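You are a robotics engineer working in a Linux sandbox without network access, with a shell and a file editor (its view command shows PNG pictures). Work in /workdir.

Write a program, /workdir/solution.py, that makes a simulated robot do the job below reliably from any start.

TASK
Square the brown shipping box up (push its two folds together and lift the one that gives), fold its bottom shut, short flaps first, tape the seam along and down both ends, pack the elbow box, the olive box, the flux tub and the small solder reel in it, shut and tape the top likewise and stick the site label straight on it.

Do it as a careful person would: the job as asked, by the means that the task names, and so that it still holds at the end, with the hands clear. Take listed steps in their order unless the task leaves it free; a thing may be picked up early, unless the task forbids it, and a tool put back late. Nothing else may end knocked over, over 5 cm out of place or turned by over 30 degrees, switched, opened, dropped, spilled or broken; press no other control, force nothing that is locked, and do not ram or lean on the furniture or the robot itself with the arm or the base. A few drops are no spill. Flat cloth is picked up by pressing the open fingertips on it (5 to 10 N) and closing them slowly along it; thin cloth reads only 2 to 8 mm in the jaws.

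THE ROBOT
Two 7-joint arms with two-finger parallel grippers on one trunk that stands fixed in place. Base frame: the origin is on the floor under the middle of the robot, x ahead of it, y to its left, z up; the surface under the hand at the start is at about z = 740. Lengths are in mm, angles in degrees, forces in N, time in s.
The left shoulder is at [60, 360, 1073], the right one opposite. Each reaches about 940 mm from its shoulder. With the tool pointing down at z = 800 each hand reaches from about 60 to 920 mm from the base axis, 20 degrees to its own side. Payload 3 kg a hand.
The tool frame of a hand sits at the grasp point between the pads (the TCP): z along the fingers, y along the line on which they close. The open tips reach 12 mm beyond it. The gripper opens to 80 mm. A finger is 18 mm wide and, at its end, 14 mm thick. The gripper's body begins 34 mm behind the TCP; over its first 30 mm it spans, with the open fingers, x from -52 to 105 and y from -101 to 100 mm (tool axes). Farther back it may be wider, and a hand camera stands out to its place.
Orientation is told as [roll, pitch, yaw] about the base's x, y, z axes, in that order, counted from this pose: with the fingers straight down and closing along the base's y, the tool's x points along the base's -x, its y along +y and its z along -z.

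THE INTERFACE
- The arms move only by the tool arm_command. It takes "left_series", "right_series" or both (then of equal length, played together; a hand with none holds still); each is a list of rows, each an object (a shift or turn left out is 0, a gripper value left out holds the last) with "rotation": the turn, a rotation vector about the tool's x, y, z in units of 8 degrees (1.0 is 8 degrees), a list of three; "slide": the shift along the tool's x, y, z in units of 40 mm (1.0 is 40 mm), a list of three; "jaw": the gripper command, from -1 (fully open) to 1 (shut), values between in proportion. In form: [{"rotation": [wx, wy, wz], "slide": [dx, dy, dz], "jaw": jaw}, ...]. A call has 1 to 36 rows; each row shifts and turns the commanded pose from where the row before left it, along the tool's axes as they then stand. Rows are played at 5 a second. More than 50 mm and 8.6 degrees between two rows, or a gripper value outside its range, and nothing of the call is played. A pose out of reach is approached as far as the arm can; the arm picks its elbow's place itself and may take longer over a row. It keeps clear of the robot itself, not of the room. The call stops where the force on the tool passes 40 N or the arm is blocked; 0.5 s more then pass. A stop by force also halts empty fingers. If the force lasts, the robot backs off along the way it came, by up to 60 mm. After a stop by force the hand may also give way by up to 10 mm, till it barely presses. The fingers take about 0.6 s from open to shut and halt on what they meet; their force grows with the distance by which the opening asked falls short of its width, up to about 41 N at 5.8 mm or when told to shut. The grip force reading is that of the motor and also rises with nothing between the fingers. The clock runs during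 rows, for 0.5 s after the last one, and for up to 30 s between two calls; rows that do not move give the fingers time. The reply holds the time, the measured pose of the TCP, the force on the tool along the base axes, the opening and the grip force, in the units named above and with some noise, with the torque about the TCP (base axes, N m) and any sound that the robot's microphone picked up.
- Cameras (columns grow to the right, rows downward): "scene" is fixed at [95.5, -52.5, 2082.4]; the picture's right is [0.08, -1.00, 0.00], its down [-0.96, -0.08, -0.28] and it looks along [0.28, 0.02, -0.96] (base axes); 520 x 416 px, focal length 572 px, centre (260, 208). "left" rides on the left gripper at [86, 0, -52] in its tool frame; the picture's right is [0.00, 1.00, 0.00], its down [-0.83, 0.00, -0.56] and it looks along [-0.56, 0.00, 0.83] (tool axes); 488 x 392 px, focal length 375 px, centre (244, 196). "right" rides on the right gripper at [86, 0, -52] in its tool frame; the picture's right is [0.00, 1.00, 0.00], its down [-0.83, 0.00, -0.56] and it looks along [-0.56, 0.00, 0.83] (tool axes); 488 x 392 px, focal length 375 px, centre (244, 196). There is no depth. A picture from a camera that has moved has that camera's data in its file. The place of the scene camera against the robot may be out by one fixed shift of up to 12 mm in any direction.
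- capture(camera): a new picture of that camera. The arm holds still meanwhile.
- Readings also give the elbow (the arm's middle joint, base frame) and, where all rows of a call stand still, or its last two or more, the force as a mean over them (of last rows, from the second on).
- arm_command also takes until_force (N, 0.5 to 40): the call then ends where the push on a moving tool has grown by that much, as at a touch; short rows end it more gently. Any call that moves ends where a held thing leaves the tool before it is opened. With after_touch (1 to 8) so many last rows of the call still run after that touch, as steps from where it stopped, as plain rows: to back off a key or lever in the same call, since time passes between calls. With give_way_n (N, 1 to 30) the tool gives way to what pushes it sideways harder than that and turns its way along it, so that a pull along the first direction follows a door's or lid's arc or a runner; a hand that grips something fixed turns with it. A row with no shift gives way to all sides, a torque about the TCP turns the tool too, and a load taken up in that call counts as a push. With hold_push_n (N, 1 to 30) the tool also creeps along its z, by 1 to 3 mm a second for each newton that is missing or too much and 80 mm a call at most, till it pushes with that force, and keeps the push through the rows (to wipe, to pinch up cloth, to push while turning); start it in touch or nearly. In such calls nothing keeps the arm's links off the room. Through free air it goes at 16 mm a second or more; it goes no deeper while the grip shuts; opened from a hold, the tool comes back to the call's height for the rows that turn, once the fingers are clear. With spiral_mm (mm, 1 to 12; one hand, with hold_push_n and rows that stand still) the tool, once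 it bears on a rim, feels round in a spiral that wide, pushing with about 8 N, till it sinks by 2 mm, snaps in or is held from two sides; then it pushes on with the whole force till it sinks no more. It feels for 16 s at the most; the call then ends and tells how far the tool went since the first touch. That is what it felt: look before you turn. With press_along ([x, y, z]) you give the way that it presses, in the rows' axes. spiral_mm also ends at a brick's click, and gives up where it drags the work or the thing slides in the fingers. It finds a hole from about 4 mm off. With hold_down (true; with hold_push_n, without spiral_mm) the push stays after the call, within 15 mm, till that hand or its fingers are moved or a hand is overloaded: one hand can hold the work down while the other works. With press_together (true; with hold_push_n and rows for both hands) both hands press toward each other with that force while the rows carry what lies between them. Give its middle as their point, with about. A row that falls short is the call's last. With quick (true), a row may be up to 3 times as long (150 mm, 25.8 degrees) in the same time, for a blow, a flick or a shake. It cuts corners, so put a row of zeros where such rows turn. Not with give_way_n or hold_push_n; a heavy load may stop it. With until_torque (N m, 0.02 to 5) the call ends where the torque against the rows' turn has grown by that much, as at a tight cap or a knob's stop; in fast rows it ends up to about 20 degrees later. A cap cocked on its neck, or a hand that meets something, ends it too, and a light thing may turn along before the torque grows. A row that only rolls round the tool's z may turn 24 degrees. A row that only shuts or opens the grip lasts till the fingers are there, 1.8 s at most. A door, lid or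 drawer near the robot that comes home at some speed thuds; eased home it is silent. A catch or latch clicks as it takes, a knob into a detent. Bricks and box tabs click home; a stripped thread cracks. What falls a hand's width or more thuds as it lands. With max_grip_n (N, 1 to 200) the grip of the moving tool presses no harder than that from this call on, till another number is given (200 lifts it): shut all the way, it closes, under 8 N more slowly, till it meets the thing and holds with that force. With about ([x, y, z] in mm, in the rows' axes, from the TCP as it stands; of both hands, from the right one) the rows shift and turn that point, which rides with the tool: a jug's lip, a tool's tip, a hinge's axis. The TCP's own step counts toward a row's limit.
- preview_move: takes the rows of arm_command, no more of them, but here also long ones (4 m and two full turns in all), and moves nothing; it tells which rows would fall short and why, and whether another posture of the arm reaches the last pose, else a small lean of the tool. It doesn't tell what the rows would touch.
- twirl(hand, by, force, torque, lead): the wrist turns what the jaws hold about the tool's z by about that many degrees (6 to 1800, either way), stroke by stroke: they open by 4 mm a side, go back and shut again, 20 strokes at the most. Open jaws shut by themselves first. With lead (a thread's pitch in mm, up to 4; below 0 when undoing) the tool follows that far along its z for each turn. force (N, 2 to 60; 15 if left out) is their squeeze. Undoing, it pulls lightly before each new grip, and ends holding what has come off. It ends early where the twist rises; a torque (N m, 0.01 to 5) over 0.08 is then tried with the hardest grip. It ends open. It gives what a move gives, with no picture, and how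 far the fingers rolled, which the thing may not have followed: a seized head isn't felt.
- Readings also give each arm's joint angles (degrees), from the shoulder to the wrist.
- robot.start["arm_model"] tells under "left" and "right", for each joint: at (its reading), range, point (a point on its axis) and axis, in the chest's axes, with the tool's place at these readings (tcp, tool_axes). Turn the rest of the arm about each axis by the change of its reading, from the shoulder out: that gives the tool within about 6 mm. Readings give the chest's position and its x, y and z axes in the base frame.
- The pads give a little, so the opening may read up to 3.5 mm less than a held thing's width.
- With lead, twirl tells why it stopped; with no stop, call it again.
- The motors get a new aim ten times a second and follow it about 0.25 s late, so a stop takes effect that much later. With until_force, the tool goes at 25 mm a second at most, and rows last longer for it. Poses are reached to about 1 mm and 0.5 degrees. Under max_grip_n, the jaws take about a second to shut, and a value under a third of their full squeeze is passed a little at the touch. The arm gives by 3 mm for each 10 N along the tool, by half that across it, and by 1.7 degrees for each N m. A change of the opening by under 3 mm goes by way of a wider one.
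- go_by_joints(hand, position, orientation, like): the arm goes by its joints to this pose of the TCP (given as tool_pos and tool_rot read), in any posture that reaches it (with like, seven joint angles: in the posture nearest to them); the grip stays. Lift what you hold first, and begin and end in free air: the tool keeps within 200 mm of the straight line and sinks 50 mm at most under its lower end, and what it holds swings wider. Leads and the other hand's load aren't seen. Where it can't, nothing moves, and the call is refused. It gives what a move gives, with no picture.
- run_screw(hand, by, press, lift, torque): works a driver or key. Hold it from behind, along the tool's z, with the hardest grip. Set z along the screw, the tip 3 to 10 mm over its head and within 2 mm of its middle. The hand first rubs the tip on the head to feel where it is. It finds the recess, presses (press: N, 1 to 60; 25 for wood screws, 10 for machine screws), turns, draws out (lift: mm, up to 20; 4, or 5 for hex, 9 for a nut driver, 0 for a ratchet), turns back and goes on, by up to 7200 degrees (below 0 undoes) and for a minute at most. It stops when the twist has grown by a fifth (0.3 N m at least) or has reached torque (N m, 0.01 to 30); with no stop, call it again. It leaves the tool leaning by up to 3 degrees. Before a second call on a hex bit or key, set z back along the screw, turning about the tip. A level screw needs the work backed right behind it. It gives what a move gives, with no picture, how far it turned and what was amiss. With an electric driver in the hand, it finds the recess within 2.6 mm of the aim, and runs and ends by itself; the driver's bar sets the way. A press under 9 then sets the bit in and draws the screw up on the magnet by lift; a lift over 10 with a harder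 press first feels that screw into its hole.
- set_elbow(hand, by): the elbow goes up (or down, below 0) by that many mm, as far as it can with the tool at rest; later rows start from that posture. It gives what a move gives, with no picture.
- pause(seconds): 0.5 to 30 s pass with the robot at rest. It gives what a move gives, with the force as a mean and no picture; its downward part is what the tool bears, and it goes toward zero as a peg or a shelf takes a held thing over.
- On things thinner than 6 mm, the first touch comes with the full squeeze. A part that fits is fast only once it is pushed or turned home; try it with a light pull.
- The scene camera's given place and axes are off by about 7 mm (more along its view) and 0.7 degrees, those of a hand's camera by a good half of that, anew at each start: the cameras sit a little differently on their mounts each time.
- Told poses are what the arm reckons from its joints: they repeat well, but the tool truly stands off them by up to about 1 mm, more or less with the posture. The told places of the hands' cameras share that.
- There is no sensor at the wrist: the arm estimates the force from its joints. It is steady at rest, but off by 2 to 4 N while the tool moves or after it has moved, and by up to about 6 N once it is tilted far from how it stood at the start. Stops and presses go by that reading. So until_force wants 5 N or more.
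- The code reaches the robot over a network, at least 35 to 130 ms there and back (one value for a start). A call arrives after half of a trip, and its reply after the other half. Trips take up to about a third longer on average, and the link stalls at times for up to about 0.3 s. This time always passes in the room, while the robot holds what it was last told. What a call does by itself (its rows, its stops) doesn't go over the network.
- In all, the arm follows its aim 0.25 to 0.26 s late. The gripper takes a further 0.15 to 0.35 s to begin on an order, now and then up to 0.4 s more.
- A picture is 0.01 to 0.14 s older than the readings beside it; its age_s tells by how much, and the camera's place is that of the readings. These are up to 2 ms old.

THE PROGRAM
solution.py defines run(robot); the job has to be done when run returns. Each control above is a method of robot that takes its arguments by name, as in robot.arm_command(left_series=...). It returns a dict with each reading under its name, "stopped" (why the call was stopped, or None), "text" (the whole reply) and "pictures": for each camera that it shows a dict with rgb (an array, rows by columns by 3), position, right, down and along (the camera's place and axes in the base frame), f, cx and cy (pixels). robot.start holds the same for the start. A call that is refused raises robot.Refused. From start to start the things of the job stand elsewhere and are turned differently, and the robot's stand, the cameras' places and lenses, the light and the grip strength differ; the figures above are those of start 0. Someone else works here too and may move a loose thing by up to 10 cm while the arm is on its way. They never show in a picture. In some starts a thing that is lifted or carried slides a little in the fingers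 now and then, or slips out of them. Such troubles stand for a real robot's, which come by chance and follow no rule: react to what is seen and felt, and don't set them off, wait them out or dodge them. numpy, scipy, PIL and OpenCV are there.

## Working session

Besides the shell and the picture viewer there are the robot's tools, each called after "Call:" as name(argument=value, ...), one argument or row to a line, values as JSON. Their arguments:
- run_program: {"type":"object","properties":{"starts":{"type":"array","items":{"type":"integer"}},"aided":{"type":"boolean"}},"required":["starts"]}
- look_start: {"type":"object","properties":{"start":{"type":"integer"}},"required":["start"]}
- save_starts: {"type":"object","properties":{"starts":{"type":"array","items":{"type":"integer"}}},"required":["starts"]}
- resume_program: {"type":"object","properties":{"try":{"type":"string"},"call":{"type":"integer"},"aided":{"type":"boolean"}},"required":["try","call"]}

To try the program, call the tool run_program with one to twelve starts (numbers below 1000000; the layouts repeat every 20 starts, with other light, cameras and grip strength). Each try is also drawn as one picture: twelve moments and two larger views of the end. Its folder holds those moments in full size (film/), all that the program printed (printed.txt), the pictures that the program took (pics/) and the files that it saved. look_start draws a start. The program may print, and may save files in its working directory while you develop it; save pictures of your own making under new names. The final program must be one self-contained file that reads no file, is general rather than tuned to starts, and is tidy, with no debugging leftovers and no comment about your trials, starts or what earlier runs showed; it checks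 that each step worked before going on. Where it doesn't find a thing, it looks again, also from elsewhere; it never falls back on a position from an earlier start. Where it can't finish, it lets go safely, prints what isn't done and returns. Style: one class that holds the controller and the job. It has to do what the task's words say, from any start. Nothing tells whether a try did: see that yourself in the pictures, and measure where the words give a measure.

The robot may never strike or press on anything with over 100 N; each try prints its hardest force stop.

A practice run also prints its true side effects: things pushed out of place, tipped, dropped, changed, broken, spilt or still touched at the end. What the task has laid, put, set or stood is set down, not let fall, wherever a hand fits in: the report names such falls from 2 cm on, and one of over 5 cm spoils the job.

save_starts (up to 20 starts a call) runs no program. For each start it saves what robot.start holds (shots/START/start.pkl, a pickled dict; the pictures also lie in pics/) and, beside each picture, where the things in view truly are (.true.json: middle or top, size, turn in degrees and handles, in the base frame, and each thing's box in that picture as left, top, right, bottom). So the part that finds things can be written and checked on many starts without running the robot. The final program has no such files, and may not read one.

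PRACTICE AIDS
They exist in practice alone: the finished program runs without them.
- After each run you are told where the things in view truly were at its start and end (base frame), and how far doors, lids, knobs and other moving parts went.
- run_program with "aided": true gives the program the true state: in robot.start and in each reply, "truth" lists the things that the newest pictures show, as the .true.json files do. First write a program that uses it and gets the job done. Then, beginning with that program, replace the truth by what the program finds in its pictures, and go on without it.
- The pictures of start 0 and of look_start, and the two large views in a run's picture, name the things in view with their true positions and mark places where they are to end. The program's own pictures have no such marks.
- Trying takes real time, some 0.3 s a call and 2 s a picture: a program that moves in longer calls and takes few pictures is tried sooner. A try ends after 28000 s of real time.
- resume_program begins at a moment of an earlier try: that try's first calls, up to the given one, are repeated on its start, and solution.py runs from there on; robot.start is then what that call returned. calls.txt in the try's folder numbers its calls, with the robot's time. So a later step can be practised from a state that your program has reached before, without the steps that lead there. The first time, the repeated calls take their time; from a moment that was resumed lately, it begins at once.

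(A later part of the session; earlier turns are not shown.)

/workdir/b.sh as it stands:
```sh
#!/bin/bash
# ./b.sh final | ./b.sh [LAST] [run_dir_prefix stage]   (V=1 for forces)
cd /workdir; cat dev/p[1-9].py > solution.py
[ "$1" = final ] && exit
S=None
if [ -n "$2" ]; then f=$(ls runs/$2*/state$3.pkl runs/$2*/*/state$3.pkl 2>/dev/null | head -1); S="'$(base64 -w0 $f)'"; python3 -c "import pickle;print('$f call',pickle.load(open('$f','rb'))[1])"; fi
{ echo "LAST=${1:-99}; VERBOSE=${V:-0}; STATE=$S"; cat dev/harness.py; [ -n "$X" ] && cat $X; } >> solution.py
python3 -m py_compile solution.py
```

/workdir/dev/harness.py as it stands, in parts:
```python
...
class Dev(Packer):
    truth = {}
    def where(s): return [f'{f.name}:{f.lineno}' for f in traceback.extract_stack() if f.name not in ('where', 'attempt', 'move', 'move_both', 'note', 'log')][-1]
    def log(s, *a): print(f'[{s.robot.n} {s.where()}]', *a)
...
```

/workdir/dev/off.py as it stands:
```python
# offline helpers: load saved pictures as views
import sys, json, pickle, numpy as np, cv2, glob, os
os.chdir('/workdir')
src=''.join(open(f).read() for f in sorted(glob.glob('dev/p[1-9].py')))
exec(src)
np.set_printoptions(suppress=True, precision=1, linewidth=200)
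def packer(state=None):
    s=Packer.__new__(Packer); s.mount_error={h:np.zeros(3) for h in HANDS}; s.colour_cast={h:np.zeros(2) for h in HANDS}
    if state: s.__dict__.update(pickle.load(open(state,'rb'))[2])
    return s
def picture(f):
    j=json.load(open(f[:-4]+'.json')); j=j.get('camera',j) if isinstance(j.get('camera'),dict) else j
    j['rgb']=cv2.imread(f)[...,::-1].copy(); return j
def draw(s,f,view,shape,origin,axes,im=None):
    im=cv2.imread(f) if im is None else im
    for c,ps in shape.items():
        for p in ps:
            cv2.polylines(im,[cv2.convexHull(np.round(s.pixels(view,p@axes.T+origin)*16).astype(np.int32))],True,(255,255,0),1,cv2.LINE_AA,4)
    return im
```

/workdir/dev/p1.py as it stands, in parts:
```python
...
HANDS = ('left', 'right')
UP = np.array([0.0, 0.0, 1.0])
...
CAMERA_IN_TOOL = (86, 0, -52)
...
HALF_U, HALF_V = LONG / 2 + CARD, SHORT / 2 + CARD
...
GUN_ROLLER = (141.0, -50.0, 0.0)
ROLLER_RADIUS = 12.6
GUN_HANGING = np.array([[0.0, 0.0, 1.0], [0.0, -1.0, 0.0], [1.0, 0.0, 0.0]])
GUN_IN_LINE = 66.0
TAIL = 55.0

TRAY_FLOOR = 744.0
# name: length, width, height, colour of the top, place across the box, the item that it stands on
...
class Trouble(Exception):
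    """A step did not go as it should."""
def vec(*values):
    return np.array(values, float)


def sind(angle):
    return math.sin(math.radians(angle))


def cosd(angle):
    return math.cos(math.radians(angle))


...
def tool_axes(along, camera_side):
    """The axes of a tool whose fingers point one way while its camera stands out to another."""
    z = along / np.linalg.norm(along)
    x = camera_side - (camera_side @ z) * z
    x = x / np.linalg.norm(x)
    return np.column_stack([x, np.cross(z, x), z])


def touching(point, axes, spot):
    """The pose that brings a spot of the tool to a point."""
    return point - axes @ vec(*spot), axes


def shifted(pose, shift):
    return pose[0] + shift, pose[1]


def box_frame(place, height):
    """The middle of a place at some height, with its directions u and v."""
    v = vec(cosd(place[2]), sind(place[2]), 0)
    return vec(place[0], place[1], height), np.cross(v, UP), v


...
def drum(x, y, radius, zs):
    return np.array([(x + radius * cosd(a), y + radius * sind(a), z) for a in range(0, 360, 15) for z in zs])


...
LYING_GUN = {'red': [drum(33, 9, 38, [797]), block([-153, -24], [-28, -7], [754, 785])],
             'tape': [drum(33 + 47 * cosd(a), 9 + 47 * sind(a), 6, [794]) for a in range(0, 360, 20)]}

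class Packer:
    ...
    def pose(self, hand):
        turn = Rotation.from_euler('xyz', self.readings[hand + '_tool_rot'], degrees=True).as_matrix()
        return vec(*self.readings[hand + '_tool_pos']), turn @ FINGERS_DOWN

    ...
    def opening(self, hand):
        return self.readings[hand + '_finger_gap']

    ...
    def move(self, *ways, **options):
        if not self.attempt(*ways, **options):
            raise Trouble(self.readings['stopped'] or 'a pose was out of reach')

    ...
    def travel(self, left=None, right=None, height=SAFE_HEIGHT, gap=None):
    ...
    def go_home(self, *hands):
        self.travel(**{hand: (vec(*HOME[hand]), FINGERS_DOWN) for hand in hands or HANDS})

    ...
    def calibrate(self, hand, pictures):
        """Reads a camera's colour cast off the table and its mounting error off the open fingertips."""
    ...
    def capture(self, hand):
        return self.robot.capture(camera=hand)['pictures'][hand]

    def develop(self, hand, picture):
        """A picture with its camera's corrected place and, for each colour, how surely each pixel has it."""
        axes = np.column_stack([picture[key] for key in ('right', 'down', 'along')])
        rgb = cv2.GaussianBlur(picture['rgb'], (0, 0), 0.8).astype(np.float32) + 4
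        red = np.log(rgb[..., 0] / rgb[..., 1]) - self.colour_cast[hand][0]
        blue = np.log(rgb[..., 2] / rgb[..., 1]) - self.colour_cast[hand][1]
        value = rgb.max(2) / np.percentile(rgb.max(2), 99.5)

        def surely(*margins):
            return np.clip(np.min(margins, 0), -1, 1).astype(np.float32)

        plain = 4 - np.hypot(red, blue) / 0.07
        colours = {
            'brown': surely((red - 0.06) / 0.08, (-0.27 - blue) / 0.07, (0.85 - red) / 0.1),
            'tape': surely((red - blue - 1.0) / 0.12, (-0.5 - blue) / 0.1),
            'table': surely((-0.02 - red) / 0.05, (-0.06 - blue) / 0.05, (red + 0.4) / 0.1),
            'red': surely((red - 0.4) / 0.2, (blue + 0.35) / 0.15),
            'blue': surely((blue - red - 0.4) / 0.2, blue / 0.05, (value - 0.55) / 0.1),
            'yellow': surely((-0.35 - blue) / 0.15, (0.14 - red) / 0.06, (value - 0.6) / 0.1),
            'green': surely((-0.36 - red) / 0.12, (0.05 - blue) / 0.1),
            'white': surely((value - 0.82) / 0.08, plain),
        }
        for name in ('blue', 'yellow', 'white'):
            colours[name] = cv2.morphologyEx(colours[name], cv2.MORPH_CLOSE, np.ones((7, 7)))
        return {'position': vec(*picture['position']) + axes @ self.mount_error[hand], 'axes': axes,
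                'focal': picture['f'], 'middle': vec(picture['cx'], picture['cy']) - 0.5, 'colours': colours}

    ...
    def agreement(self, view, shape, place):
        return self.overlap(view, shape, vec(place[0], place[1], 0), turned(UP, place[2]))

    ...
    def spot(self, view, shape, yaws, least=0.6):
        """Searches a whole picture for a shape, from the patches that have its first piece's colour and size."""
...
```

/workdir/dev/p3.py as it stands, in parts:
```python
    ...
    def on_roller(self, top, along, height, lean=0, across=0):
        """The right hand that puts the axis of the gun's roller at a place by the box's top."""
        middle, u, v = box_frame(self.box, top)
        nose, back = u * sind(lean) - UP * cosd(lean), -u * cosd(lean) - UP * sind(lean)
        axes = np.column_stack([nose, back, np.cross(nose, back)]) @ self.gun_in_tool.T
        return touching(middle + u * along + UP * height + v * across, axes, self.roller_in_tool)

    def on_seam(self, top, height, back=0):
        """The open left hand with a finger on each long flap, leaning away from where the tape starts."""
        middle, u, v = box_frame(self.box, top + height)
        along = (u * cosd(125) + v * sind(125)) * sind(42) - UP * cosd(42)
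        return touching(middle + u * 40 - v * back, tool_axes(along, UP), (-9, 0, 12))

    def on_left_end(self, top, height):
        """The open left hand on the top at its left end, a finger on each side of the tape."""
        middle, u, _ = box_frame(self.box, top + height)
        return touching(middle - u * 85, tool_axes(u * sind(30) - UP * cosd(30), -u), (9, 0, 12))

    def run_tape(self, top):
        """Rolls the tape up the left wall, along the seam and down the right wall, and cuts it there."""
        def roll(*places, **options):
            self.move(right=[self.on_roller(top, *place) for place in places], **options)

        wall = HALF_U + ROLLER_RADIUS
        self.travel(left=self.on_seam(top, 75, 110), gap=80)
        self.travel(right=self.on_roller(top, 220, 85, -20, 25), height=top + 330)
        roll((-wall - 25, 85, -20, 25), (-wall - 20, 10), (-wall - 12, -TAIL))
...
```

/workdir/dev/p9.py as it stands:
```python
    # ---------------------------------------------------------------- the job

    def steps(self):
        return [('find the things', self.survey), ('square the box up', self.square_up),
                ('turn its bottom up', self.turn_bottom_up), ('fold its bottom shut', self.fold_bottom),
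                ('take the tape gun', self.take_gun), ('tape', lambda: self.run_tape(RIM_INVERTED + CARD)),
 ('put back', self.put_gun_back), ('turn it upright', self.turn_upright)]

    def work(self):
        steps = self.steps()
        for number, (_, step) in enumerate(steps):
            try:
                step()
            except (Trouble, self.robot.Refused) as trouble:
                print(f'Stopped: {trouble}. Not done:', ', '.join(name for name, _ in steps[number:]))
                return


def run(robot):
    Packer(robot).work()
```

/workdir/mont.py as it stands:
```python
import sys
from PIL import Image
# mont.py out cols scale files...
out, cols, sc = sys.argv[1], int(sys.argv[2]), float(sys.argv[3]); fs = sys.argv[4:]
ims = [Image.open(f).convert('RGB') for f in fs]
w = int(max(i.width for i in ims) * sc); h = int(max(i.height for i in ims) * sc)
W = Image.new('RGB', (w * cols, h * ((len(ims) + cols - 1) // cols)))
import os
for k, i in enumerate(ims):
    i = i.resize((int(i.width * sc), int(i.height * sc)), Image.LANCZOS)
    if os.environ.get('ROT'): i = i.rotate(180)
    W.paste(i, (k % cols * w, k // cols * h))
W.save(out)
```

Call:
resume_program(
  try="044_start0",
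  call=63,
  aided=true,
)

```text
start 0: the program ran to its end; ended at 193 s after 17 calls; force stops 0; side effects: order box back bottom is still touched; order box front bottom is still touched; order gun is still touched; picture: runs/045_start0/film.png
truly, at the start (base frame, mm): elbow box middle [354.0, 299.0, 764.0], turned 6.0 degrees; brown shipping box inside top [384.0, -153.0, 828.0], turned -73.0 degrees; olive box middle [461.0, 220.0, 760.0], turned 6.0 degrees; flux tub middle [454.0, 310.0, 764.0], turned 6.0 degrees; small solder reel middle [359.0, 209.0, 759.0], turned 6.0 degrees; site label middle [590.0, 61.0, 815.0], turned -108.0 degrees; brown shipping box front top flap middle [517.0, -112.0, 742.0], turned to 0.0 degrees (shut 90.0, open 0.0); brown shipping box left top flap middle [503.0, -80.0, 749.0], turned to 0.0 degrees (shut 90.0, open 0.0); brown shipping box back top flap middle [567.0, -275.0, 752.0], turned to 0.0 degrees (shut 90.0, open 0.0); brown shipping box left wall middle [417.0, -106.0, 749.0], turned to 2.0 degrees (shut 90.0, open 0.0); label feeder middle [615.0, 53.0, 777.0], turned -108.0 degrees; brown shipping box back wall middle [477.0, -302.0, 752.0], turned to 178.0 degrees (shut 90.0, open 0.0); order tray middle [404.0, 259.0, 746.0], turned 6.0 degrees; shipping box leaflet middle [854.0, -196.0, 873.0], turned -93.0 degrees; brown shipping box left bottom flap middle [331.0, -133.0, 749.0], turned to 0.0 degrees (shut 90.0, open 0.0); brown shipping box front bottom flap middle [337.0, -167.0, 742.0], turned to 0.0 degrees (shut 90.0, open 0.0)
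truly, at the end (base frame, mm): brown shipping box middle [402.0, -179.0, 876.0], turned -86.0 degrees; elbow box middle [354.0, 299.0, 764.0], turned 6.0 degrees; brown shipping box inside top [489.0, -173.0, 921.0], turned -86.0 degrees; olive box middle [461.0, 220.0, 760.0], turned 6.0 degrees; flux tub middle [454.0, 310.0, 764.0], turned 6.0 degrees; small solder reel middle [359.0, 209.0, 759.0], turned 6.0 degrees; site label middle [590.0, 61.0, 815.0], turned -108.0 degrees; brown shipping box right bottom flap middle [496.0, -254.0, 923.0], turned to 90.8 degrees (shut 90.0, open 0.0); brown shipping box back bottom flap middle [533.0, -176.0, 927.0], turned to 90.2 degrees (shut 90.0, open 0.0); brown shipping box front bottom flap middle [445.0, -176.0, 927.0], turned to 90.3 degrees (shut 90.0, open 0.0); brown shipping box back wall middle [576.0, -173.0, 876.0], turned to 92.3 degrees (shut 90.0, open 0.0); brown shipping box left bottom flap middle [482.0, -98.0, 923.0], turned to 90.4 degrees (shut 90.0, open 0.0); red tape gun middle [483.0, 6.0, 1063.0], turned 32.0 degrees; brown shipping box left wall middle [481.0, -54.0, 876.0], turned to 87.7 degrees (shut 90.0, open 0.0); brown shipping box front top flap middle [404.0, -178.0, 783.0], turned to 2.5 degrees (shut 90.0, open 0.0); brown shipping box left top flap middle [481.0, -54.0, 787.0], turned to 0.0 degrees (shut 90.0, open 0.0)
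truly, parts that move: brown shipping box front top flap turns from 90 (shut) to 0 (open) degrees: 0 at the start, 0 to 2.5 on the way, 2.5 at the end; brown shipping box left top flap turns from 90 (shut) to 0 (open) degrees: 0 at the start, 0 to 0 on the way, 0 at the end; brown shipping box back top flap turns from 90 (shut) to 0 (open) degrees: 0 at the start, -1 to 0.1 on the way, -1 at the end; brown shipping box left wall turns from 90 (shut) to 0 (open) degrees: 2 at the start, 2 to 87.7 on the way, 87.7 at the end; brown shipping box back wall turns from 90 (shut) to 0 (open) degrees: 178 at the start, 92.3 to 178 on the way, 92.3 at the end; brown shipping box left bottom flap turns from 90 (shut) to 0 (open) degrees: 0 at the start, 0 to 90.4 on the way, 90.4 at the end; brown shipping box front bottom flap turns from 90 (shut) to 0 (open) degrees: 0 at the start, 0 to 90.3 on the way, 90.3 at the end; brown shipping box back bottom flap turns from 90 (shut) to 0 (open) degrees: 52.7 at the start, 52.7 to 90.2 on the way, 90.2 at the end
start [-149.4  -54.     1.2] [ 2.  -1.  10.2] [ 0.5 -0.2 -4.3] 22.0 [('box', [403.0, -179.0, 876.0], -86.0), ('box inside', [489.0, -173.0, 921.0], -86.0), ('red tape gun', [483.0, 27.0, 1016.0], 5.0)]
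0 [-136.9  -54.7   -0.2] [ 1.8  0.2 10. ] [ 0.4  0.2 -4.8] 22.0 [('box', [402.0, -179.0, 876.0], -86.0), ('box inside', [489.0, -173.0, 921.0], -86.0), ('red tape gun', [482.0, 15.0, 1014.0], 2.0)]
7 [-132.2  -55.     0.4] [ 1.4 -0.7  9.2] [ 0.2  1.4 -4.3] 22.0 [('box', [402.0, -179.0, 876.0], -86.0), ('box inside', [489.0, -173.0, 921.0], -86.0), ('red tape gun', [483.0, 9.0, 1015.0], 12.0)]
13 [-130.4  -54.9    0.1] [ 1.6 -1.   9.4] [ 0.2  3.4 -4.4] 22.0 [('box', [402.0, -179.0, 876.0], -86.0), ('box inside', [489.0, -173.0, 921.0], -86.0), ('red tape gun', [483.0, 6.0, 1016.0], 30.0)]
-30 [-130.2  -30.3    0.7] [ 1.2 -1.2  9.2] [ 0.3  3.  -5.3] 22.0 [('box', [402.0, -179.0, 876.0], -86.0), ('box inside', [489.0, -173.0, 921.0], -86.0), ('red tape gun', [483.0, 6.0, 1040.0], 32.0)]
-8 [-129.7   -7.9    0. ] [ 1.2 -1.1  9.6] [-0.2  2.4 -5.3] 22.0 [('box', [402.0, -179.0, 876.0], -86.0), ('box inside', [489.0, -173.0, 921.0], -86.0), ('red tape gun', [483.0, 6.0, 1063.0], 32.0)]
```

```bash
cd /workdir; python3 - <<'EOF'
p=open('dev/p3.py').read()
old=p[p.index("    def run_tape"):]
new='''    def roll(self, top, *places, **options):
        self.move(right=[self.on_roller(top, *place) for place in places], **options)
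        position, axes = self.pose('right'); m, u, v = box_frame(self.box, top); q = position + axes @ self.roller_in_tool - m
        print('   roller', vec(*places[-1]), vec(q @ u, q[2], q @ v), self.opening('right'))

    def press_on_wall(self, top, side, depth, height, lean):
        """Presses the roller on an end wall, and corrects the box's place by where the wall stops it."""
        for _ in range(3):
            self.roll(top, (side * (ROLLER_ON_WALL - depth), height, lean), step=4, pressing=True)
            position, axes = self.pose('right')
            middle, u, _ = box_frame(self.box, top)
            error = (position + axes @ self.roller_in_tool - middle) @ u - side * (ROLLER_ON_WALL - 1.5)
            self.box = self.box + u * error
            if abs(error) < 2:
                return
        raise Trouble('the box gives way to the tape gun')

    def run_tape(self, top):
        """Rolls the tape up the left wall, along the seam and down the right wall, and cuts it there."""
        wall = ROLLER_ON_WALL
        self.travel(left=self.on_seam(top, 75, 110), gap=80)
        self.travel(right=self.on_roller(top, 220, 85, -20, 25), height=top + 330)
        self.roll(top, (-wall - 25, 85, -20, 25), (-wall - 20, 10))
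        self.roll(top, (-wall - 10, -TAIL))
        self.move([self.on_seam(top, 75)], step=30)
        self.move([self.on_seam(top, 20), self.on_seam(top, -8)], step=10)
        self.sounds = ''
        self.press_on_wall(top, -1, 14, -TAIL, 0)
        self.roll(top, (-wall + 14, -4), step=8, pressing=True)
        self.roll(top, (-wall + 17, 6), (-wall + 21, 11), (-wall + 30, 11), (-wall + 36, 8, -3), step=4, pressing=True)
        self.move([self.on_seam(top, 25), self.on_seam(top, 25, 110)], step=20)
        self.roll(top, (0, 8, -10), (60, 7, -25), step=10, pressing=True)
        self.move([self.on_seam(top, 60, 150), shifted(self.on_left_end(top, 60), vec(-100, 60, 0)),
                   self.on_left_end(top, 30)])
        self.move([self.on_left_end(top, -6)], step=10)
        self.roll(top, (105, 0, -52), step=10, turn=4, pressing=True)
        self.roll(top, (wall - 10, 0, -52), (wall - 2, -7, -52), (wall - 8, -16, -52), step=6, pressing=True)
        self.press_on_wall(top, 1, 16, -18, -52)
        self.roll(top, (wall - 16, -TAIL, -52), step=6, pressing=True)
        self.roll(top, (wall - 12, -TAIL - 1, -41), step=6, turn=2, pressing=True)
        self.roll(top, (wall + 65, -TAIL, -37), step=10, pressing=True)
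        self.roll(top, (wall + 120, 20, -20))
        self.move([self.on_left_end(top, 40)], step=20)
        self.go_home('left')
        self.capture('scene')
'''
p=p.replace(old,new)
open('dev/p3.py','w').write(p)
p=open('dev/p1.py').read()
p=p.replace("ROLLER_RADIUS = 12.6\n","ROLLER_RADIUS = 12.6\nROLLER_ON_WALL = HALF_U + ROLLER_RADIUS\n")
open('dev/p1.py','w').write(p)
p=open('dev/harness.py').read()
p=p.replace("('where', 'attempt',","('where', 'roll', 'attempt',")
open('dev/harness.py','w').write(p)
EOF
V=1 ./b.sh 7 044 5
```

```text
runs/044_start0/state5.pkl call 58
```

Call:
resume_program(
  try="044_start0",
  call=58,
  aided=true,
)

```text
start 0: the program ran to its end; ended at 193 s after 9 calls; force stops 0; side effects: order box back bottom is still touched; order box front bottom is still touched; picture: runs/046_start0/film.png
truly, at the start (base frame, mm): elbow box middle [354.0, 299.0, 764.0], turned 6.0 degrees; brown shipping box inside top [384.0, -153.0, 828.0], turned -73.0 degrees; olive box middle [461.0, 220.0, 760.0], turned 6.0 degrees; flux tub middle [454.0, 310.0, 764.0], turned 6.0 degrees; small solder reel middle [359.0, 209.0, 759.0], turned 6.0 degrees; site label middle [590.0, 61.0, 815.0], turned -108.0 degrees; brown shipping box front top flap middle [517.0, -112.0, 742.0], turned to 0.0 degrees (shut 90.0, open 0.0); brown shipping box left top flap middle [503.0, -80.0, 749.0], turned to 0.0 degrees (shut 90.0, open 0.0); brown shipping box back top flap middle [567.0, -275.0, 752.0], turned to 0.0 degrees (shut 90.0, open 0.0); brown shipping box left wall middle [417.0, -106.0, 749.0], turned to 2.0 degrees (shut 90.0, open 0.0); label feeder middle [615.0, 53.0, 777.0], turned -108.0 degrees; brown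 shipping box back wall middle [477.0, -302.0, 752.0], turned to 178.0 degrees (shut 90.0, open 0.0); order tray middle [404.0, 259.0, 746.0], turned 6.0 degrees; shipping box leaflet middle [854.0, -196.0, 873.0], turned -93.0 degrees; brown shipping box left bottom flap middle [331.0, -133.0, 749.0], turned to 0.0 degrees (shut 90.0, open 0.0); brown shipping box front bottom flap middle [337.0, -167.0, 742.0], turned to 0.0 degrees (shut 90.0, open 0.0)
truly, at the end (base frame, mm): brown shipping box middle [402.0, -179.0, 876.0], turned -86.0 degrees; elbow box middle [354.0, 299.0, 764.0], turned 6.0 degrees; brown shipping box inside top [489.0, -173.0, 921.0], turned -86.0 degrees; olive box middle [461.0, 220.0, 760.0], turned 6.0 degrees; flux tub middle [454.0, 310.0, 764.0], turned 6.0 degrees; small solder reel middle [359.0, 209.0, 759.0], turned 6.0 degrees; site label middle [590.0, 61.0, 815.0], turned -108.0 degrees; brown shipping box back bottom flap middle [533.0, -176.0, 927.0], turned to 90.3 degrees (shut 90.0, open 0.0); brown shipping box front bottom flap middle [445.0, -176.0, 927.0], turned to 90.3 degrees (shut 90.0, open 0.0); brown shipping box back wall middle [576.0, -173.0, 876.0], turned to 92.3 degrees (shut 90.0, open 0.0); brown shipping box left bottom flap middle [482.0, -98.0, 923.0], turned to 90.4 degrees (shut 90.0, open 0.0); brown shipping box left wall middle [481.0, -54.0, 876.0], turned to 87.7 degrees (shut 90.0, open 0.0); brown shipping box front top flap middle [404.0, -178.0, 783.0], turned to 2.5 degrees (shut 90.0, open 0.0); brown shipping box left top flap middle [481.0, -54.0, 787.0], turned to 0.0 degrees (shut 90.0, open 0.0); label feeder middle [615.0, 53.0, 777.0], turned -108.0 degrees; shipping box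 leaflet middle [854.0, -196.0, 873.0], turned -93.0 degrees
truly, parts that move: brown shipping box front top flap turns from 90 (shut) to 0 (open) degrees: 0 at the start, 0 to 2.5 on the way, 2.5 at the end; brown shipping box left top flap turns from 90 (shut) to 0 (open) degrees: 0 at the start, 0 to 0 on the way, 0 at the end; brown shipping box back top flap turns from 90 (shut) to 0 (open) degrees: 0 at the start, -1.1 to 0.1 on the way, -1.1 at the end; brown shipping box left wall turns from 90 (shut) to 0 (open) degrees: 2 at the start, 2 to 87.7 on the way, 87.7 at the end; brown shipping box back wall turns from 90 (shut) to 0 (open) degrees: 178 at the start, 92.3 to 178 on the way, 92.3 at the end; brown shipping box left bottom flap turns from 90 (shut) to 0 (open) degrees: 0 at the start, 0 to 90.4 on the way, 90.4 at the end; brown shipping box front bottom flap turns from 90 (shut) to 0 (open) degrees: 0 at the start, 0 to 90.3 on the way, 90.3 at the end; brown shipping box back bottom flap turns from 90 (shut) to 0 (open) degrees: 52.7 at the start, 52.7 to 90.3 on the way, 90.3 at the end
== 5 tape (call 58)
   roller [-156.1   10. ] [-157.7   11.5   -0.3] 0.0
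   roller [-146.1  -55. ] [-145.4  -54.1   -0.4] 0.0
[65 press_on_wall:713] F [-0.1  0.1 12. ] [ 0.2  0.5 -1. ] 79.4 0.0
   roller [-122.1  -55.     0. ] [-122.   -54.1   -1. ] 0.0
[66 press_on_wall:713] F [-0.6  1.2 12.3] [ 0.6  0.1 -1. ] 79.4 0.0
   roller [-122.1  -55.     0. ] [-122.2  -55.    -0.5] 0.0
[67 press_on_wall:713] F [-0.2  0.9 12.2] [ 0.1 -0.8 -0.7] 79.4 0.0
   roller [-122.1  -55.     0. ] [-122.6  -54.4   -1.2] 0.0
TROUBLE the box gives way to the tape gun ['<lambda>:755', 'run_tape:732']
```

```bash
cd /workdir; ls runs/046_start0/film; sed -n '48,68p' runs/046_start0/calls.txt | tr '\n' ';'; python3 mont.py v/m.png 4 0.6 $(ls runs/046_start0/film/*.png | tail -8)
```

```text
00_140s.png
01_140s.png
02_152s.png
03_152s.png
04_161s.png
05_161s.png
06_176s.png
07_176s.png
08_186s.png
09_186s.png
10_193s.png
11_193s.png
48 143.9 s arm_command;49 144.0 s capture;50 152.3 s arm_command;51 153.7 s arm_command;52 157.9 s arm_command;53 161.5 s arm_command;54 162.8 s arm_command;55 164.8 s arm_command;56 167.6 s arm_command;57 169.4 s arm_command;58 169.5 s capture;59 176.3 s arm_command;60 179.4 s arm_command;61 183.2 s arm_command;62 184.9 s arm_command;63 186.3 s arm_command;64 188.7 s arm_command;65 190.6 s arm_command;66 192.0 s arm_command;67 193.4 s arm_command;
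```

View /workdir/v/m.png

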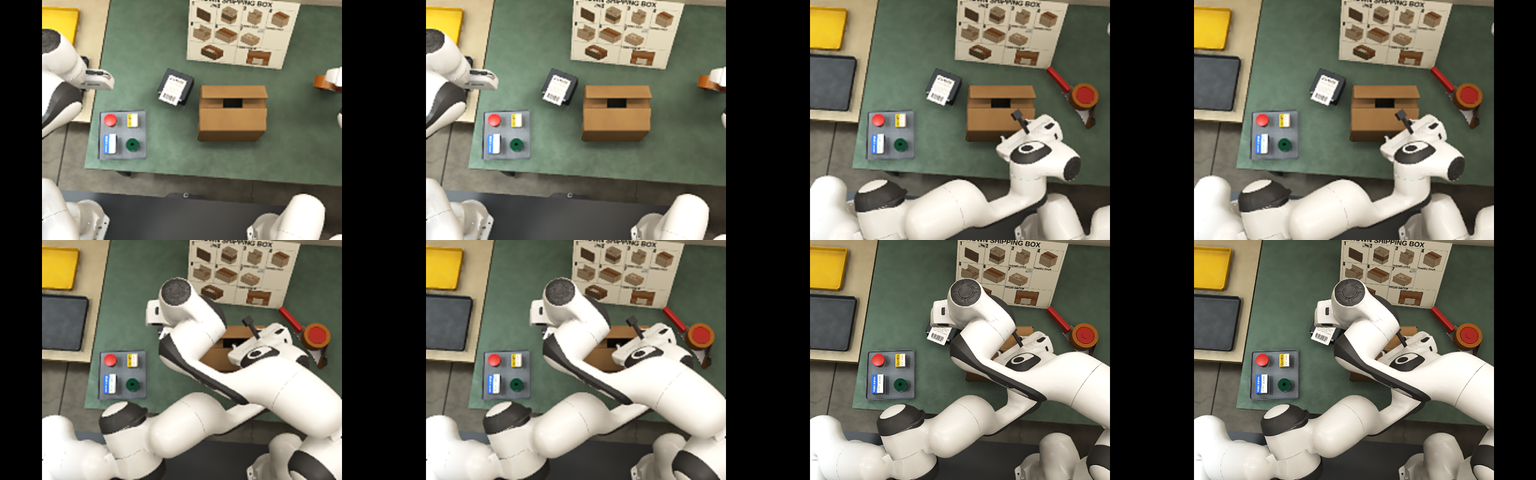

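```bash
cd /workdir
V=1 ./b.sh 7
```

```text
(no output)
```

Call:
run_program(
  starts=[9],
  aided=true,
)

```text
start 9: the program ran to its end; ended at 17 s after 15 calls; force stops 0; side effects: none; picture: runs/047_start9/film.png
truly, at the start (base frame, mm): brown shipping box middle [445.0, -85.0, 742.0], turned -90.0 degrees; elbow box middle [450.0, 225.0, 764.0], turned -90.0 degrees; brown shipping box inside top [400.0, -85.0, 828.0], turned -90.0 degrees; olive box middle [360.0, 128.0, 760.0], turned -90.0 degrees; flux tub middle [450.0, 125.0, 764.0], turned -90.0 degrees; small solder reel middle [360.0, 230.0, 759.0], turned -90.0 degrees; site label middle [589.0, 140.0, 815.0], turned -90.0 degrees; brown shipping box front top flap middle [539.0, -85.0, 742.0], turned to 0.0 degrees (shut 90.0, open 0.0); brown shipping box back top flap middle [539.0, -255.0, 752.0], turned to 0.0 degrees (shut 90.0, open 0.0); brown shipping box left top flap middle [535.0, -50.0, 749.0], turned to 0.0 degrees (shut 90.0, open 0.0); shipping box leaflet middle [815.0, -170.0, 873.0], turned -90.0 degrees; brown shipping box back wall middle [445.0, -255.0, 752.0], turned to 178.0 degrees (shut 90.0, open 0.0); brown shipping box left wall middle [445.0, -50.0, 749.0], turned to 2.0 degrees (shut 90.0, open 0.0); brown shipping box front bottom flap middle [351.0, -85.0, 742.0], turned to 0.0 degrees (shut 90.0, open 0.0); brown shipping box left bottom flap middle [355.0, -50.0, 749.0], turned to 0.0 degrees (shut 90.0, open 0.0); brown shipping box back bottom flap middle [351.0, -255.0, 752.0], turned to 0.0 degrees (shut 90.0, open 0.0)
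truly, at the end (base frame, mm): brown shipping box middle [445.0, -85.0, 742.0], turned -90.0 degrees; elbow box middle [450.0, 225.0, 764.0], turned -90.0 degrees; brown shipping box inside top [400.0, -85.0, 828.0], turned -90.0 degrees; olive box middle [360.0, 128.0, 760.0], turned -90.0 degrees; flux tub middle [450.0, 125.0, 764.0], turned -90.0 degrees; small solder reel middle [360.0, 230.0, 759.0], turned -90.0 degrees; site label middle [589.0, 140.0, 815.0], turned -90.0 degrees
truly, parts that move: brown shipping box front top flap turns from 90 (shut) to 0 (open) degrees: 0 at the start, 0 to 0 on the way, 0 at the end; brown shipping box back top flap turns from 90 (shut) to 0 (open) degrees: 0 at the start, 0 to 0 on the way, 0 at the end; brown shipping box left top flap turns from 90 (shut) to 0 (open) degrees: 0 at the start, 0 to 0 on the way, 0 at the end; brown shipping box back wall turns from 90 (shut) to 0 (open) degrees: 178 at the start, 178 to 178 on the way, 178 at the end; brown shipping box left wall turns from 90 (shut) to 0 (open) degrees: 2 at the start, 2 to 2 on the way, 2 at the end; brown shipping box front bottom flap turns from 90 (shut) to 0 (open) degrees: 0 at the start, 0 to 0 on the way, 0 at the end; brown shipping box left bottom flap turns from 90 (shut) to 0 (open) degrees: 0 at the start, 0 to 0 on the way, 0 at the end; brown shipping box back bottom flap turns from 90 (shut) to 0 (open) degrees: 0 at the start, 0 to 0 on the way, 0 at the end
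== 0 find the things (call 0)
TROUBLE not found: tape gun []
```

```bash
cd /workdir; python3 mont.py v/m.png 3 0.9 $(ls runs/047_start9/pics/*right.png | tail -6); python3 - <<'EOF'
exec(open('/workdir/dev/off.py').read())
s=packer()
fs=sorted(glob.glob('runs/047_start9/pics/*right.png'))
for i,f in enumerate(fs[1:]):
    s.calibrate('right',[picture(g) for g in fs[:i+2]])
    v=s.develop('right',picture(f)); p=s.spot(v,LYING_GUN,range(-60,61,8),-1); print(f[-13:],p, s.colour_cast['right']*100, p is not None and [s.agreement(v,{k:LYING_GUN[k]},p) for k in LYING_GUN])
EOF
```

```text
003_right.png [ 464.4 -487.7    0.6] [ 2.7 -3.8] [(3548.956750537036, 4678), (-58.75030189822427, 1362)]
007_right.png [ 465.9 -484.9    2.1] [ 2.2 -3.5] [(4435.335945559434, 6084), (20.28591069439426, 1490)]
010_right.png [ 465.7 -488.5    0.9] [ 2.5 -4.1] [(3287.53914414061, 4117), (-1115.6140795843676, 1794)]
014_right.png None [ 2.2 -3.6] False
017_right.png [ 466.1 -489.8   -0.4] [ 3.  -3.6] [(4141.323207035661, 5417), (-985.4430624237283, 1520)]
```

View /workdir/v/m.png

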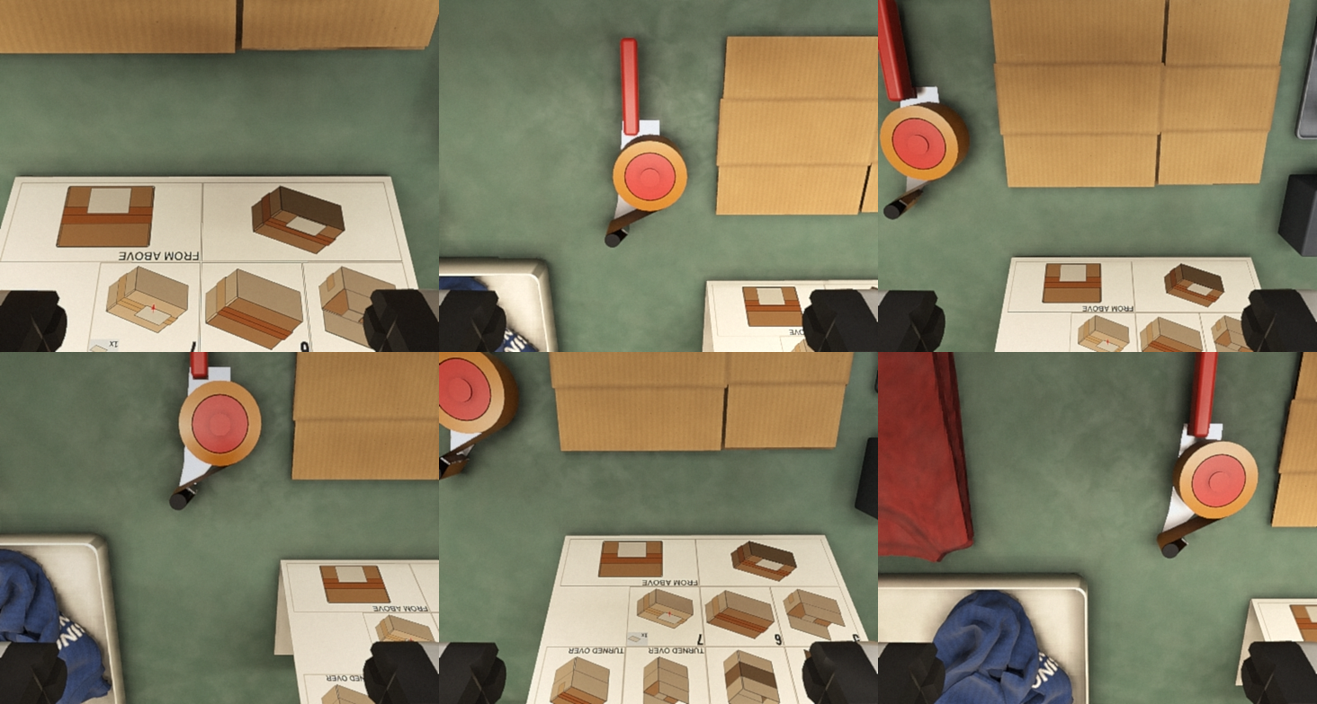

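```bash
cd /workdir; python3 - <<'EOF'
p=open('dev/p1.py').read()
p=p.replace("'tape': [drum(33 + 47","'brown': [drum(33 + 47")
p=p.replace("surely((red - 0.4) / 0.2, (blue + 0.35) / 0.15)","surely((red - 0.25) / 0.15, (red + blue - 0.15) / 0.15, (blue + 0.4) / 0.1)")
open('dev/p1.py','w').write(p)
EOF
python3 - <<'EOF'
exec(open('/workdir/dev/off.py').read())
for r in ('047_start9','039_start0','035_start1'):
  s=packer()
  fs=sorted(glob.glob(f'runs/{r}/pics/*right.png'))[:14]
  for i,f in enumerate(fs[1:]):
    s.calibrate('right',[picture(g) for g in fs[:i+2]])
    v=s.develop('right',picture(f)); p=s.spot(v,LYING_GUN,range(-60,61,8),-1)
    if p is not None: print(f[-13:],p, [round(np.divide(*s.agreement(v,{k:LYING_GUN[k]},p)),2) for k in LYING_GUN])
EOF
V=1 ./b.sh 7
```

```text
003_right.png [ 465.6 -488.4    0.3] [np.float64(0.84), np.float64(0.97)]
007_right.png [ 468.4 -485.2    1.9] [np.float64(0.82), np.float64(0.9)]
010_right.png [ 467.4 -488.1    0.9] [np.float64(0.82), np.float64(0.79)]
017_right.png [ 465.6 -489.6   -0.3] [np.float64(0.86), np.float64(0.19)]
066_right.png [ 526.4 -548.9   -9.5] [np.float64(0.84), np.float64(1.0)]
071_right.png [ 529.  -548.7   -9.4] [np.float64(0.82), np.float64(1.0)]
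073_right.png [ 526.2 -549.1   -9.5] [np.float64(0.85), np.float64(1.0)]
078_right.png [ 530.  -548.5   -9.3] [np.float64(0.8), np.float64(1.0)]
080_right.png [ 526.1 -549.4   -9.7] [np.float64(0.85), np.float64(1.0)]
085_right.png [ 527.1 -547.4   -9.1] [np.float64(0.86), np.float64(0.96)]
003_right.png [ 598.  -620.1   22.8] [np.float64(0.79), np.float64(1.0)]
```

Call:
run_program(
  starts=[9],
  aided=true,
)

```text
start 9: the program ran to its end; ended at 218 s after 78 calls; force stops 0; side effects: order box back bottom is still touched; order box front bottom is still touched; order gun is still touched; picture: runs/048_start9/film.png
truly, at the start (base frame, mm): brown shipping box middle [445.0, -85.0, 742.0], turned -90.0 degrees; elbow box middle [450.0, 225.0, 764.0], turned -90.0 degrees; brown shipping box inside top [400.0, -85.0, 828.0], turned -90.0 degrees; olive box middle [360.0, 128.0, 760.0], turned -90.0 degrees; flux tub middle [450.0, 125.0, 764.0], turned -90.0 degrees; small solder reel middle [360.0, 230.0, 759.0], turned -90.0 degrees; site label middle [589.0, 140.0, 815.0], turned -90.0 degrees; brown shipping box front top flap middle [539.0, -85.0, 742.0], turned to 0.0 degrees (shut 90.0, open 0.0); brown shipping box back top flap middle [539.0, -255.0, 752.0], turned to 0.0 degrees (shut 90.0, open 0.0); brown shipping box left top flap middle [535.0, -50.0, 749.0], turned to 0.0 degrees (shut 90.0, open 0.0); shipping box leaflet middle [815.0, -170.0, 873.0], turned -90.0 degrees; brown shipping box back wall middle [445.0, -255.0, 752.0], turned to 178.0 degrees (shut 90.0, open 0.0); brown shipping box left wall middle [445.0, -50.0, 749.0], turned to 2.0 degrees (shut 90.0, open 0.0); brown shipping box front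 bottom flap middle [351.0, -85.0, 742.0], turned to 0.0 degrees (shut 90.0, open 0.0); brown shipping box left bottom flap middle [355.0, -50.0, 749.0], turned to 0.0 degrees (shut 90.0, open 0.0); brown shipping box back bottom flap middle [351.0, -255.0, 752.0], turned to 0.0 degrees (shut 90.0, open 0.0)
truly, at the end (base frame, mm): brown shipping box middle [403.0, -162.0, 876.0], turned -86.0 degrees; elbow box middle [450.0, 225.0, 764.0], turned -90.0 degrees; olive box middle [360.0, 128.0, 760.0], turned -90.0 degrees; flux tub middle [450.0, 125.0, 764.0], turned -90.0 degrees; small solder reel middle [360.0, 230.0, 759.0], turned -90.0 degrees; site label middle [589.0, 140.0, 815.0], turned -90.0 degrees; brown shipping box left bottom flap middle [483.0, -81.0, 922.0], turned to 90.9 degrees (shut 90.0, open 0.0); brown shipping box left wall middle [482.0, -37.0, 876.0], turned to 87.7 degrees (shut 90.0, open 0.0); brown shipping box front bottom flap middle [447.0, -159.0, 927.0], turned to 90.3 degrees (shut 90.0, open 0.0); brown shipping box back bottom flap middle [534.0, -159.0, 927.0], turned to 90.2 degrees (shut 90.0, open 0.0); brown shipping box right bottom flap middle [497.0, -237.0, 923.0], turned to 90.7 degrees (shut 90.0, open 0.0); red tape gun middle [501.0, -362.0, 1031.0], turned 91.0 degrees; brown shipping box left top flap middle [482.0, -37.0, 786.0], turned to 0.0 degrees (shut 90.0, open 0.0); brown shipping box front top flap middle [405.0, -162.0, 783.0], turned to 1.6 degrees (shut 90.0, open 0.0); brown shipping box right wall middle [499.0, -281.0, 876.0], turned to 87.7 degrees (shut 90.0, open 0.0); brown shipping box right top flap middle [498.0, -281.0, 787.0], turned to -0.0 degrees (shut 90.0, open 0.0)
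truly, parts that move: brown shipping box front top flap turns from 90 (shut) to 0 (open) degrees: 0 at the start, 0 to 3.7 on the way, 1.6 at the end; brown shipping box back top flap turns from 90 (shut) to 0 (open) degrees: 0 at the start, -1.3 to 1.2 on the way, 1.2 at the end; brown shipping box left top flap turns from 90 (shut) to 0 (open) degrees: 0 at the start, 0 to 0 on the way, 0 at the end; brown shipping box back wall turns from 90 (shut) to 0 (open) degrees: 178 at the start, 49.3 to 178 on the way, 92.3 at the end; brown shipping box left wall turns from 90 (shut) to 0 (open) degrees: 2 at the start, 2 to 130.7 on the way, 87.7 at the end; brown shipping box front bottom flap turns from 90 (shut) to 0 (open) degrees: 0 at the start, 0 to 90.3 on the way, 90.3 at the end; brown shipping box left bottom flap turns from 90 (shut) to 0 (open) degrees: 0 at the start, 0 to 150 on the way, 90.9 at the end; brown shipping box back bottom flap turns from 90 (shut) to 0 (open) degrees: 0 at the start, 0 to 90.3 on the way, 90.2 at the end
 fold_flaps:608] F [-4.8  1.9  5.6] [ 3.1 -1.4  8. ] 0.0 0.0
[44 fold_flaps:610] F [-1.2  0.8  0.2] [1.1 0.3 0.2] 0.0 0.0
[47] found box [ 491.6 -156.8    2.9] true [492.0, -155.0, 921.0] -86.0 bbf=53 bw=92 fbf=53 lbf=91 lw=88 rbf=91 rw=88
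== 4 take the tape gun (call 47)
[49] found tape gun [ 464.6 -487.9    0.5] true None None 
[50 travel:249] LIMIT right [  39.3  -21.   -82.1  167.2  -53.6   26.3 -172.1]
[53 take_gun:640] F [-2.1  0.7 -1.7] [ 0.7 -0.6 -4.1] 0.0 21.8
[56 take_gun:643] STOP stopped in row 8 (right hand): the force on the tool changed by as much as was asked; the commanded pose now l [ 450.6  300.1 1149.7] [ 647.5 -503.4 1024.1]
271.4999999999999 [ 1.8 -0.8 -2. ]
core [ 20.8 -27.8 163.5] 72.48863354398142 (34.15910720825195, 133.677001953125)
[-10.3  32.5 270.4]
== 5 tape (call 58)
   roller [-156.1   10. ] [-161.2   11.8   -0.6] 21.8
   roller [-146.1  -55. ] [-144.4  -54.7   -2.4] 21.8
[65 press_on_wall:713] F [0.5 1.  9.3] [ 1.1  3.6 -3.7] 79.5 21.8
   roller [-122.1  -55.     0. ] [-130.5  -54.5   -0.9] 21.8
[66 press_on_wall:713] F [0.9 0.6 8.7] [ 0.6  4.7 -3.2] 79.5 21.8
   roller [-122.1  -55.     0. ] [-132.3  -54.2   -1.1] 21.8
[67 press_on_wall:713] F [1.3 0.6 8.7] [ 0.6  5.2 -3.7] 79.5 22.2
   roller [-122.1  -55.     0. ] [-132.8  -54.2   -1.3] 22.2
[68 run_tape:733] heard: rip
[68 run_tape:733] F [2.1 0.1 8.7] [ 0.8  3.6 -3.5] 79.5 22.2
   roller [-122.1   -4. ] [-131.8   -2.7   -1.3] 22.2
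[69 run_tape:734] heard: rip, rip
[69 run_tape:734] F [0.7 0.4 8.8] [2.1 0.5 3.3] 79.5 21.8
   roller [-100.1    8.    -3. ] [-97.   11.6  -1. ] 21.8
[71 run_tape:736] heard: rip, rip, rip, rip
[71 run_tape:736] F [-1.4 -0.3 -3.9] [-0.1  0.2  3.8] 79.5 21.8
   roller [ 60.   7. -25.] [58.9 12.1 -1.3] 21.8
[74 run_tape:740] heard: rip, rip
[74 run_tape:740] F [-3.7  2.  12.7] [ 1.7 -0.3  1.9] 79.5 22.2
   roller [105.   0. -52.] [104.7   7.4  -1.5] 22.2
[75 run_tape:741] F [-1.5  1.3 11.2] [ 2.5 -1.  -3.5] 79.5 22.2
   roller [128.1 -16.  -52. ] [131.8 -12.5  -1.5] 22.2
[76 press_on_wall:713] F [-1.6  1.3 10.6] [ 1.7 -4.1 -3.6] 79.5 22.2
   roller [120.1 -18.  -52. ] [126.4 -16.8  -0.9] 22.2
[77 press_on_wall:713] heard: rip
[77 press_on_wall:713] F [-1.6  0.5 11.3] [ 0.2 -7.  -3.8] 79.5 22.6
   roller [120.1 -18.  -52. ] [130.9 -19.7  -1.1] 22.6
[78 press_on_wall:713] F [-1.9  0.7 11.3] [ 0.9 -7.1 -4.3] 79.5 22.6
   roller [120.1 -18.  -52. ] [131.4 -20.1  -0.8] 22.6
TROUBLE the box gives way to the tape gun ['<lambda>:755', 'run_tape:742']
```

```bash
cd /workdir; python3 - <<'EOF'
p=open('dev/p3.py').read()
old=p[p.index("    def press_on_wall"):p.index("    def run_tape")]
new='''    def press_on_wall(self, top, side, height, lean, lag):
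        """Presses the roller on an end wall till the arm gives by a distance, correcting the box's place for it."""
        free = self.opening('right')
        for _ in range(4):
            self.roll(top, (side * (ROLLER_ON_WALL - WALL_PRESS), height, lean), step=4, pressing=True)
            position, axes = self.pose('right')
            middle, u, _ = box_frame(self.box, top)
            missing = lag - (side * (position + axes @ self.roller_in_tool - middle) @ u - ROLLER_ON_WALL + WALL_PRESS)
            if missing < 1 or (missing < 4 and self.opening('right') > free + 0.5):
                return
            self.box = self.box - side * u * min(1.5 * missing, 8)
        raise Trouble('the box gives way to the tape gun')

'''
p=p.replace(old,new)
p=p.replace("self.press_on_wall(top, -1, 14, -TAIL, 0)","self.press_on_wall(top, -1, -TAIL, 0, 10)")
p=p.replace("self.press_on_wall(top, 1, 16, -18, -52)","self.press_on_wall(top, 1, -18, -52, 8)")
p=p.replace("self.roll(top, (-wall + 14, -4), step=8","self.roll(top, (-wall + WALL_PRESS, -4), step=8")
p=p.replace("self.roll(top, (wall - 16, -TAIL, -52)","self.roll(top, (wall - WALL_PRESS, -TAIL, -52)")
p=p.replace("(-wall + 36, 8, -3)","(-wall + 36, 5, -3)").replace("(0, 8, -10), (60, 7, -25)","(0, 5, -10), (60, 4, -25)")
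p=p.replace("""        self.roll(top, (wall - 12, -TAIL - 1, -41)""","""        self.roll(top, (wall - 11, -TAIL - 1, -41)""")
p=p.replace("""        self.capture('scene')
""","""        self.capture('scene')

    def tape_pictures(self, top):
        middle, u, v = box_frame(self.box, top)
        for hand, side in zip(HANDS, (-1, 1)):
            axes = tool_axes(-UP * cosd(12) - side * u * sind(12), side * u)
            self.travel(**{hand: touching(middle + side * u * 300 + UP * 200, axes, CAMERA_IN_TOOL)}, gap=80)
            self.capture(hand)
        self.go_home('left')
""")
open('dev/p3.py','w').write(p)
p=open('dev/p1.py').read()
p=p.replace("TAIL = 55.0\n","TAIL = 55.0\nWALL_PRESS = 14.0\n")
open('dev/p1.py','w').write(p)
p=open('dev/p9.py').read()
p=p.replace("('put back', self.put_gun_back),","('put back', self.put_gun_back), ('look', lambda: self.tape_pictures(930)),")
open('dev/p9.py','w').write(p)
EOF
V=1 ./b.sh 8 048 5
```

```text
runs/048_start9/state5.pkl call 58
```

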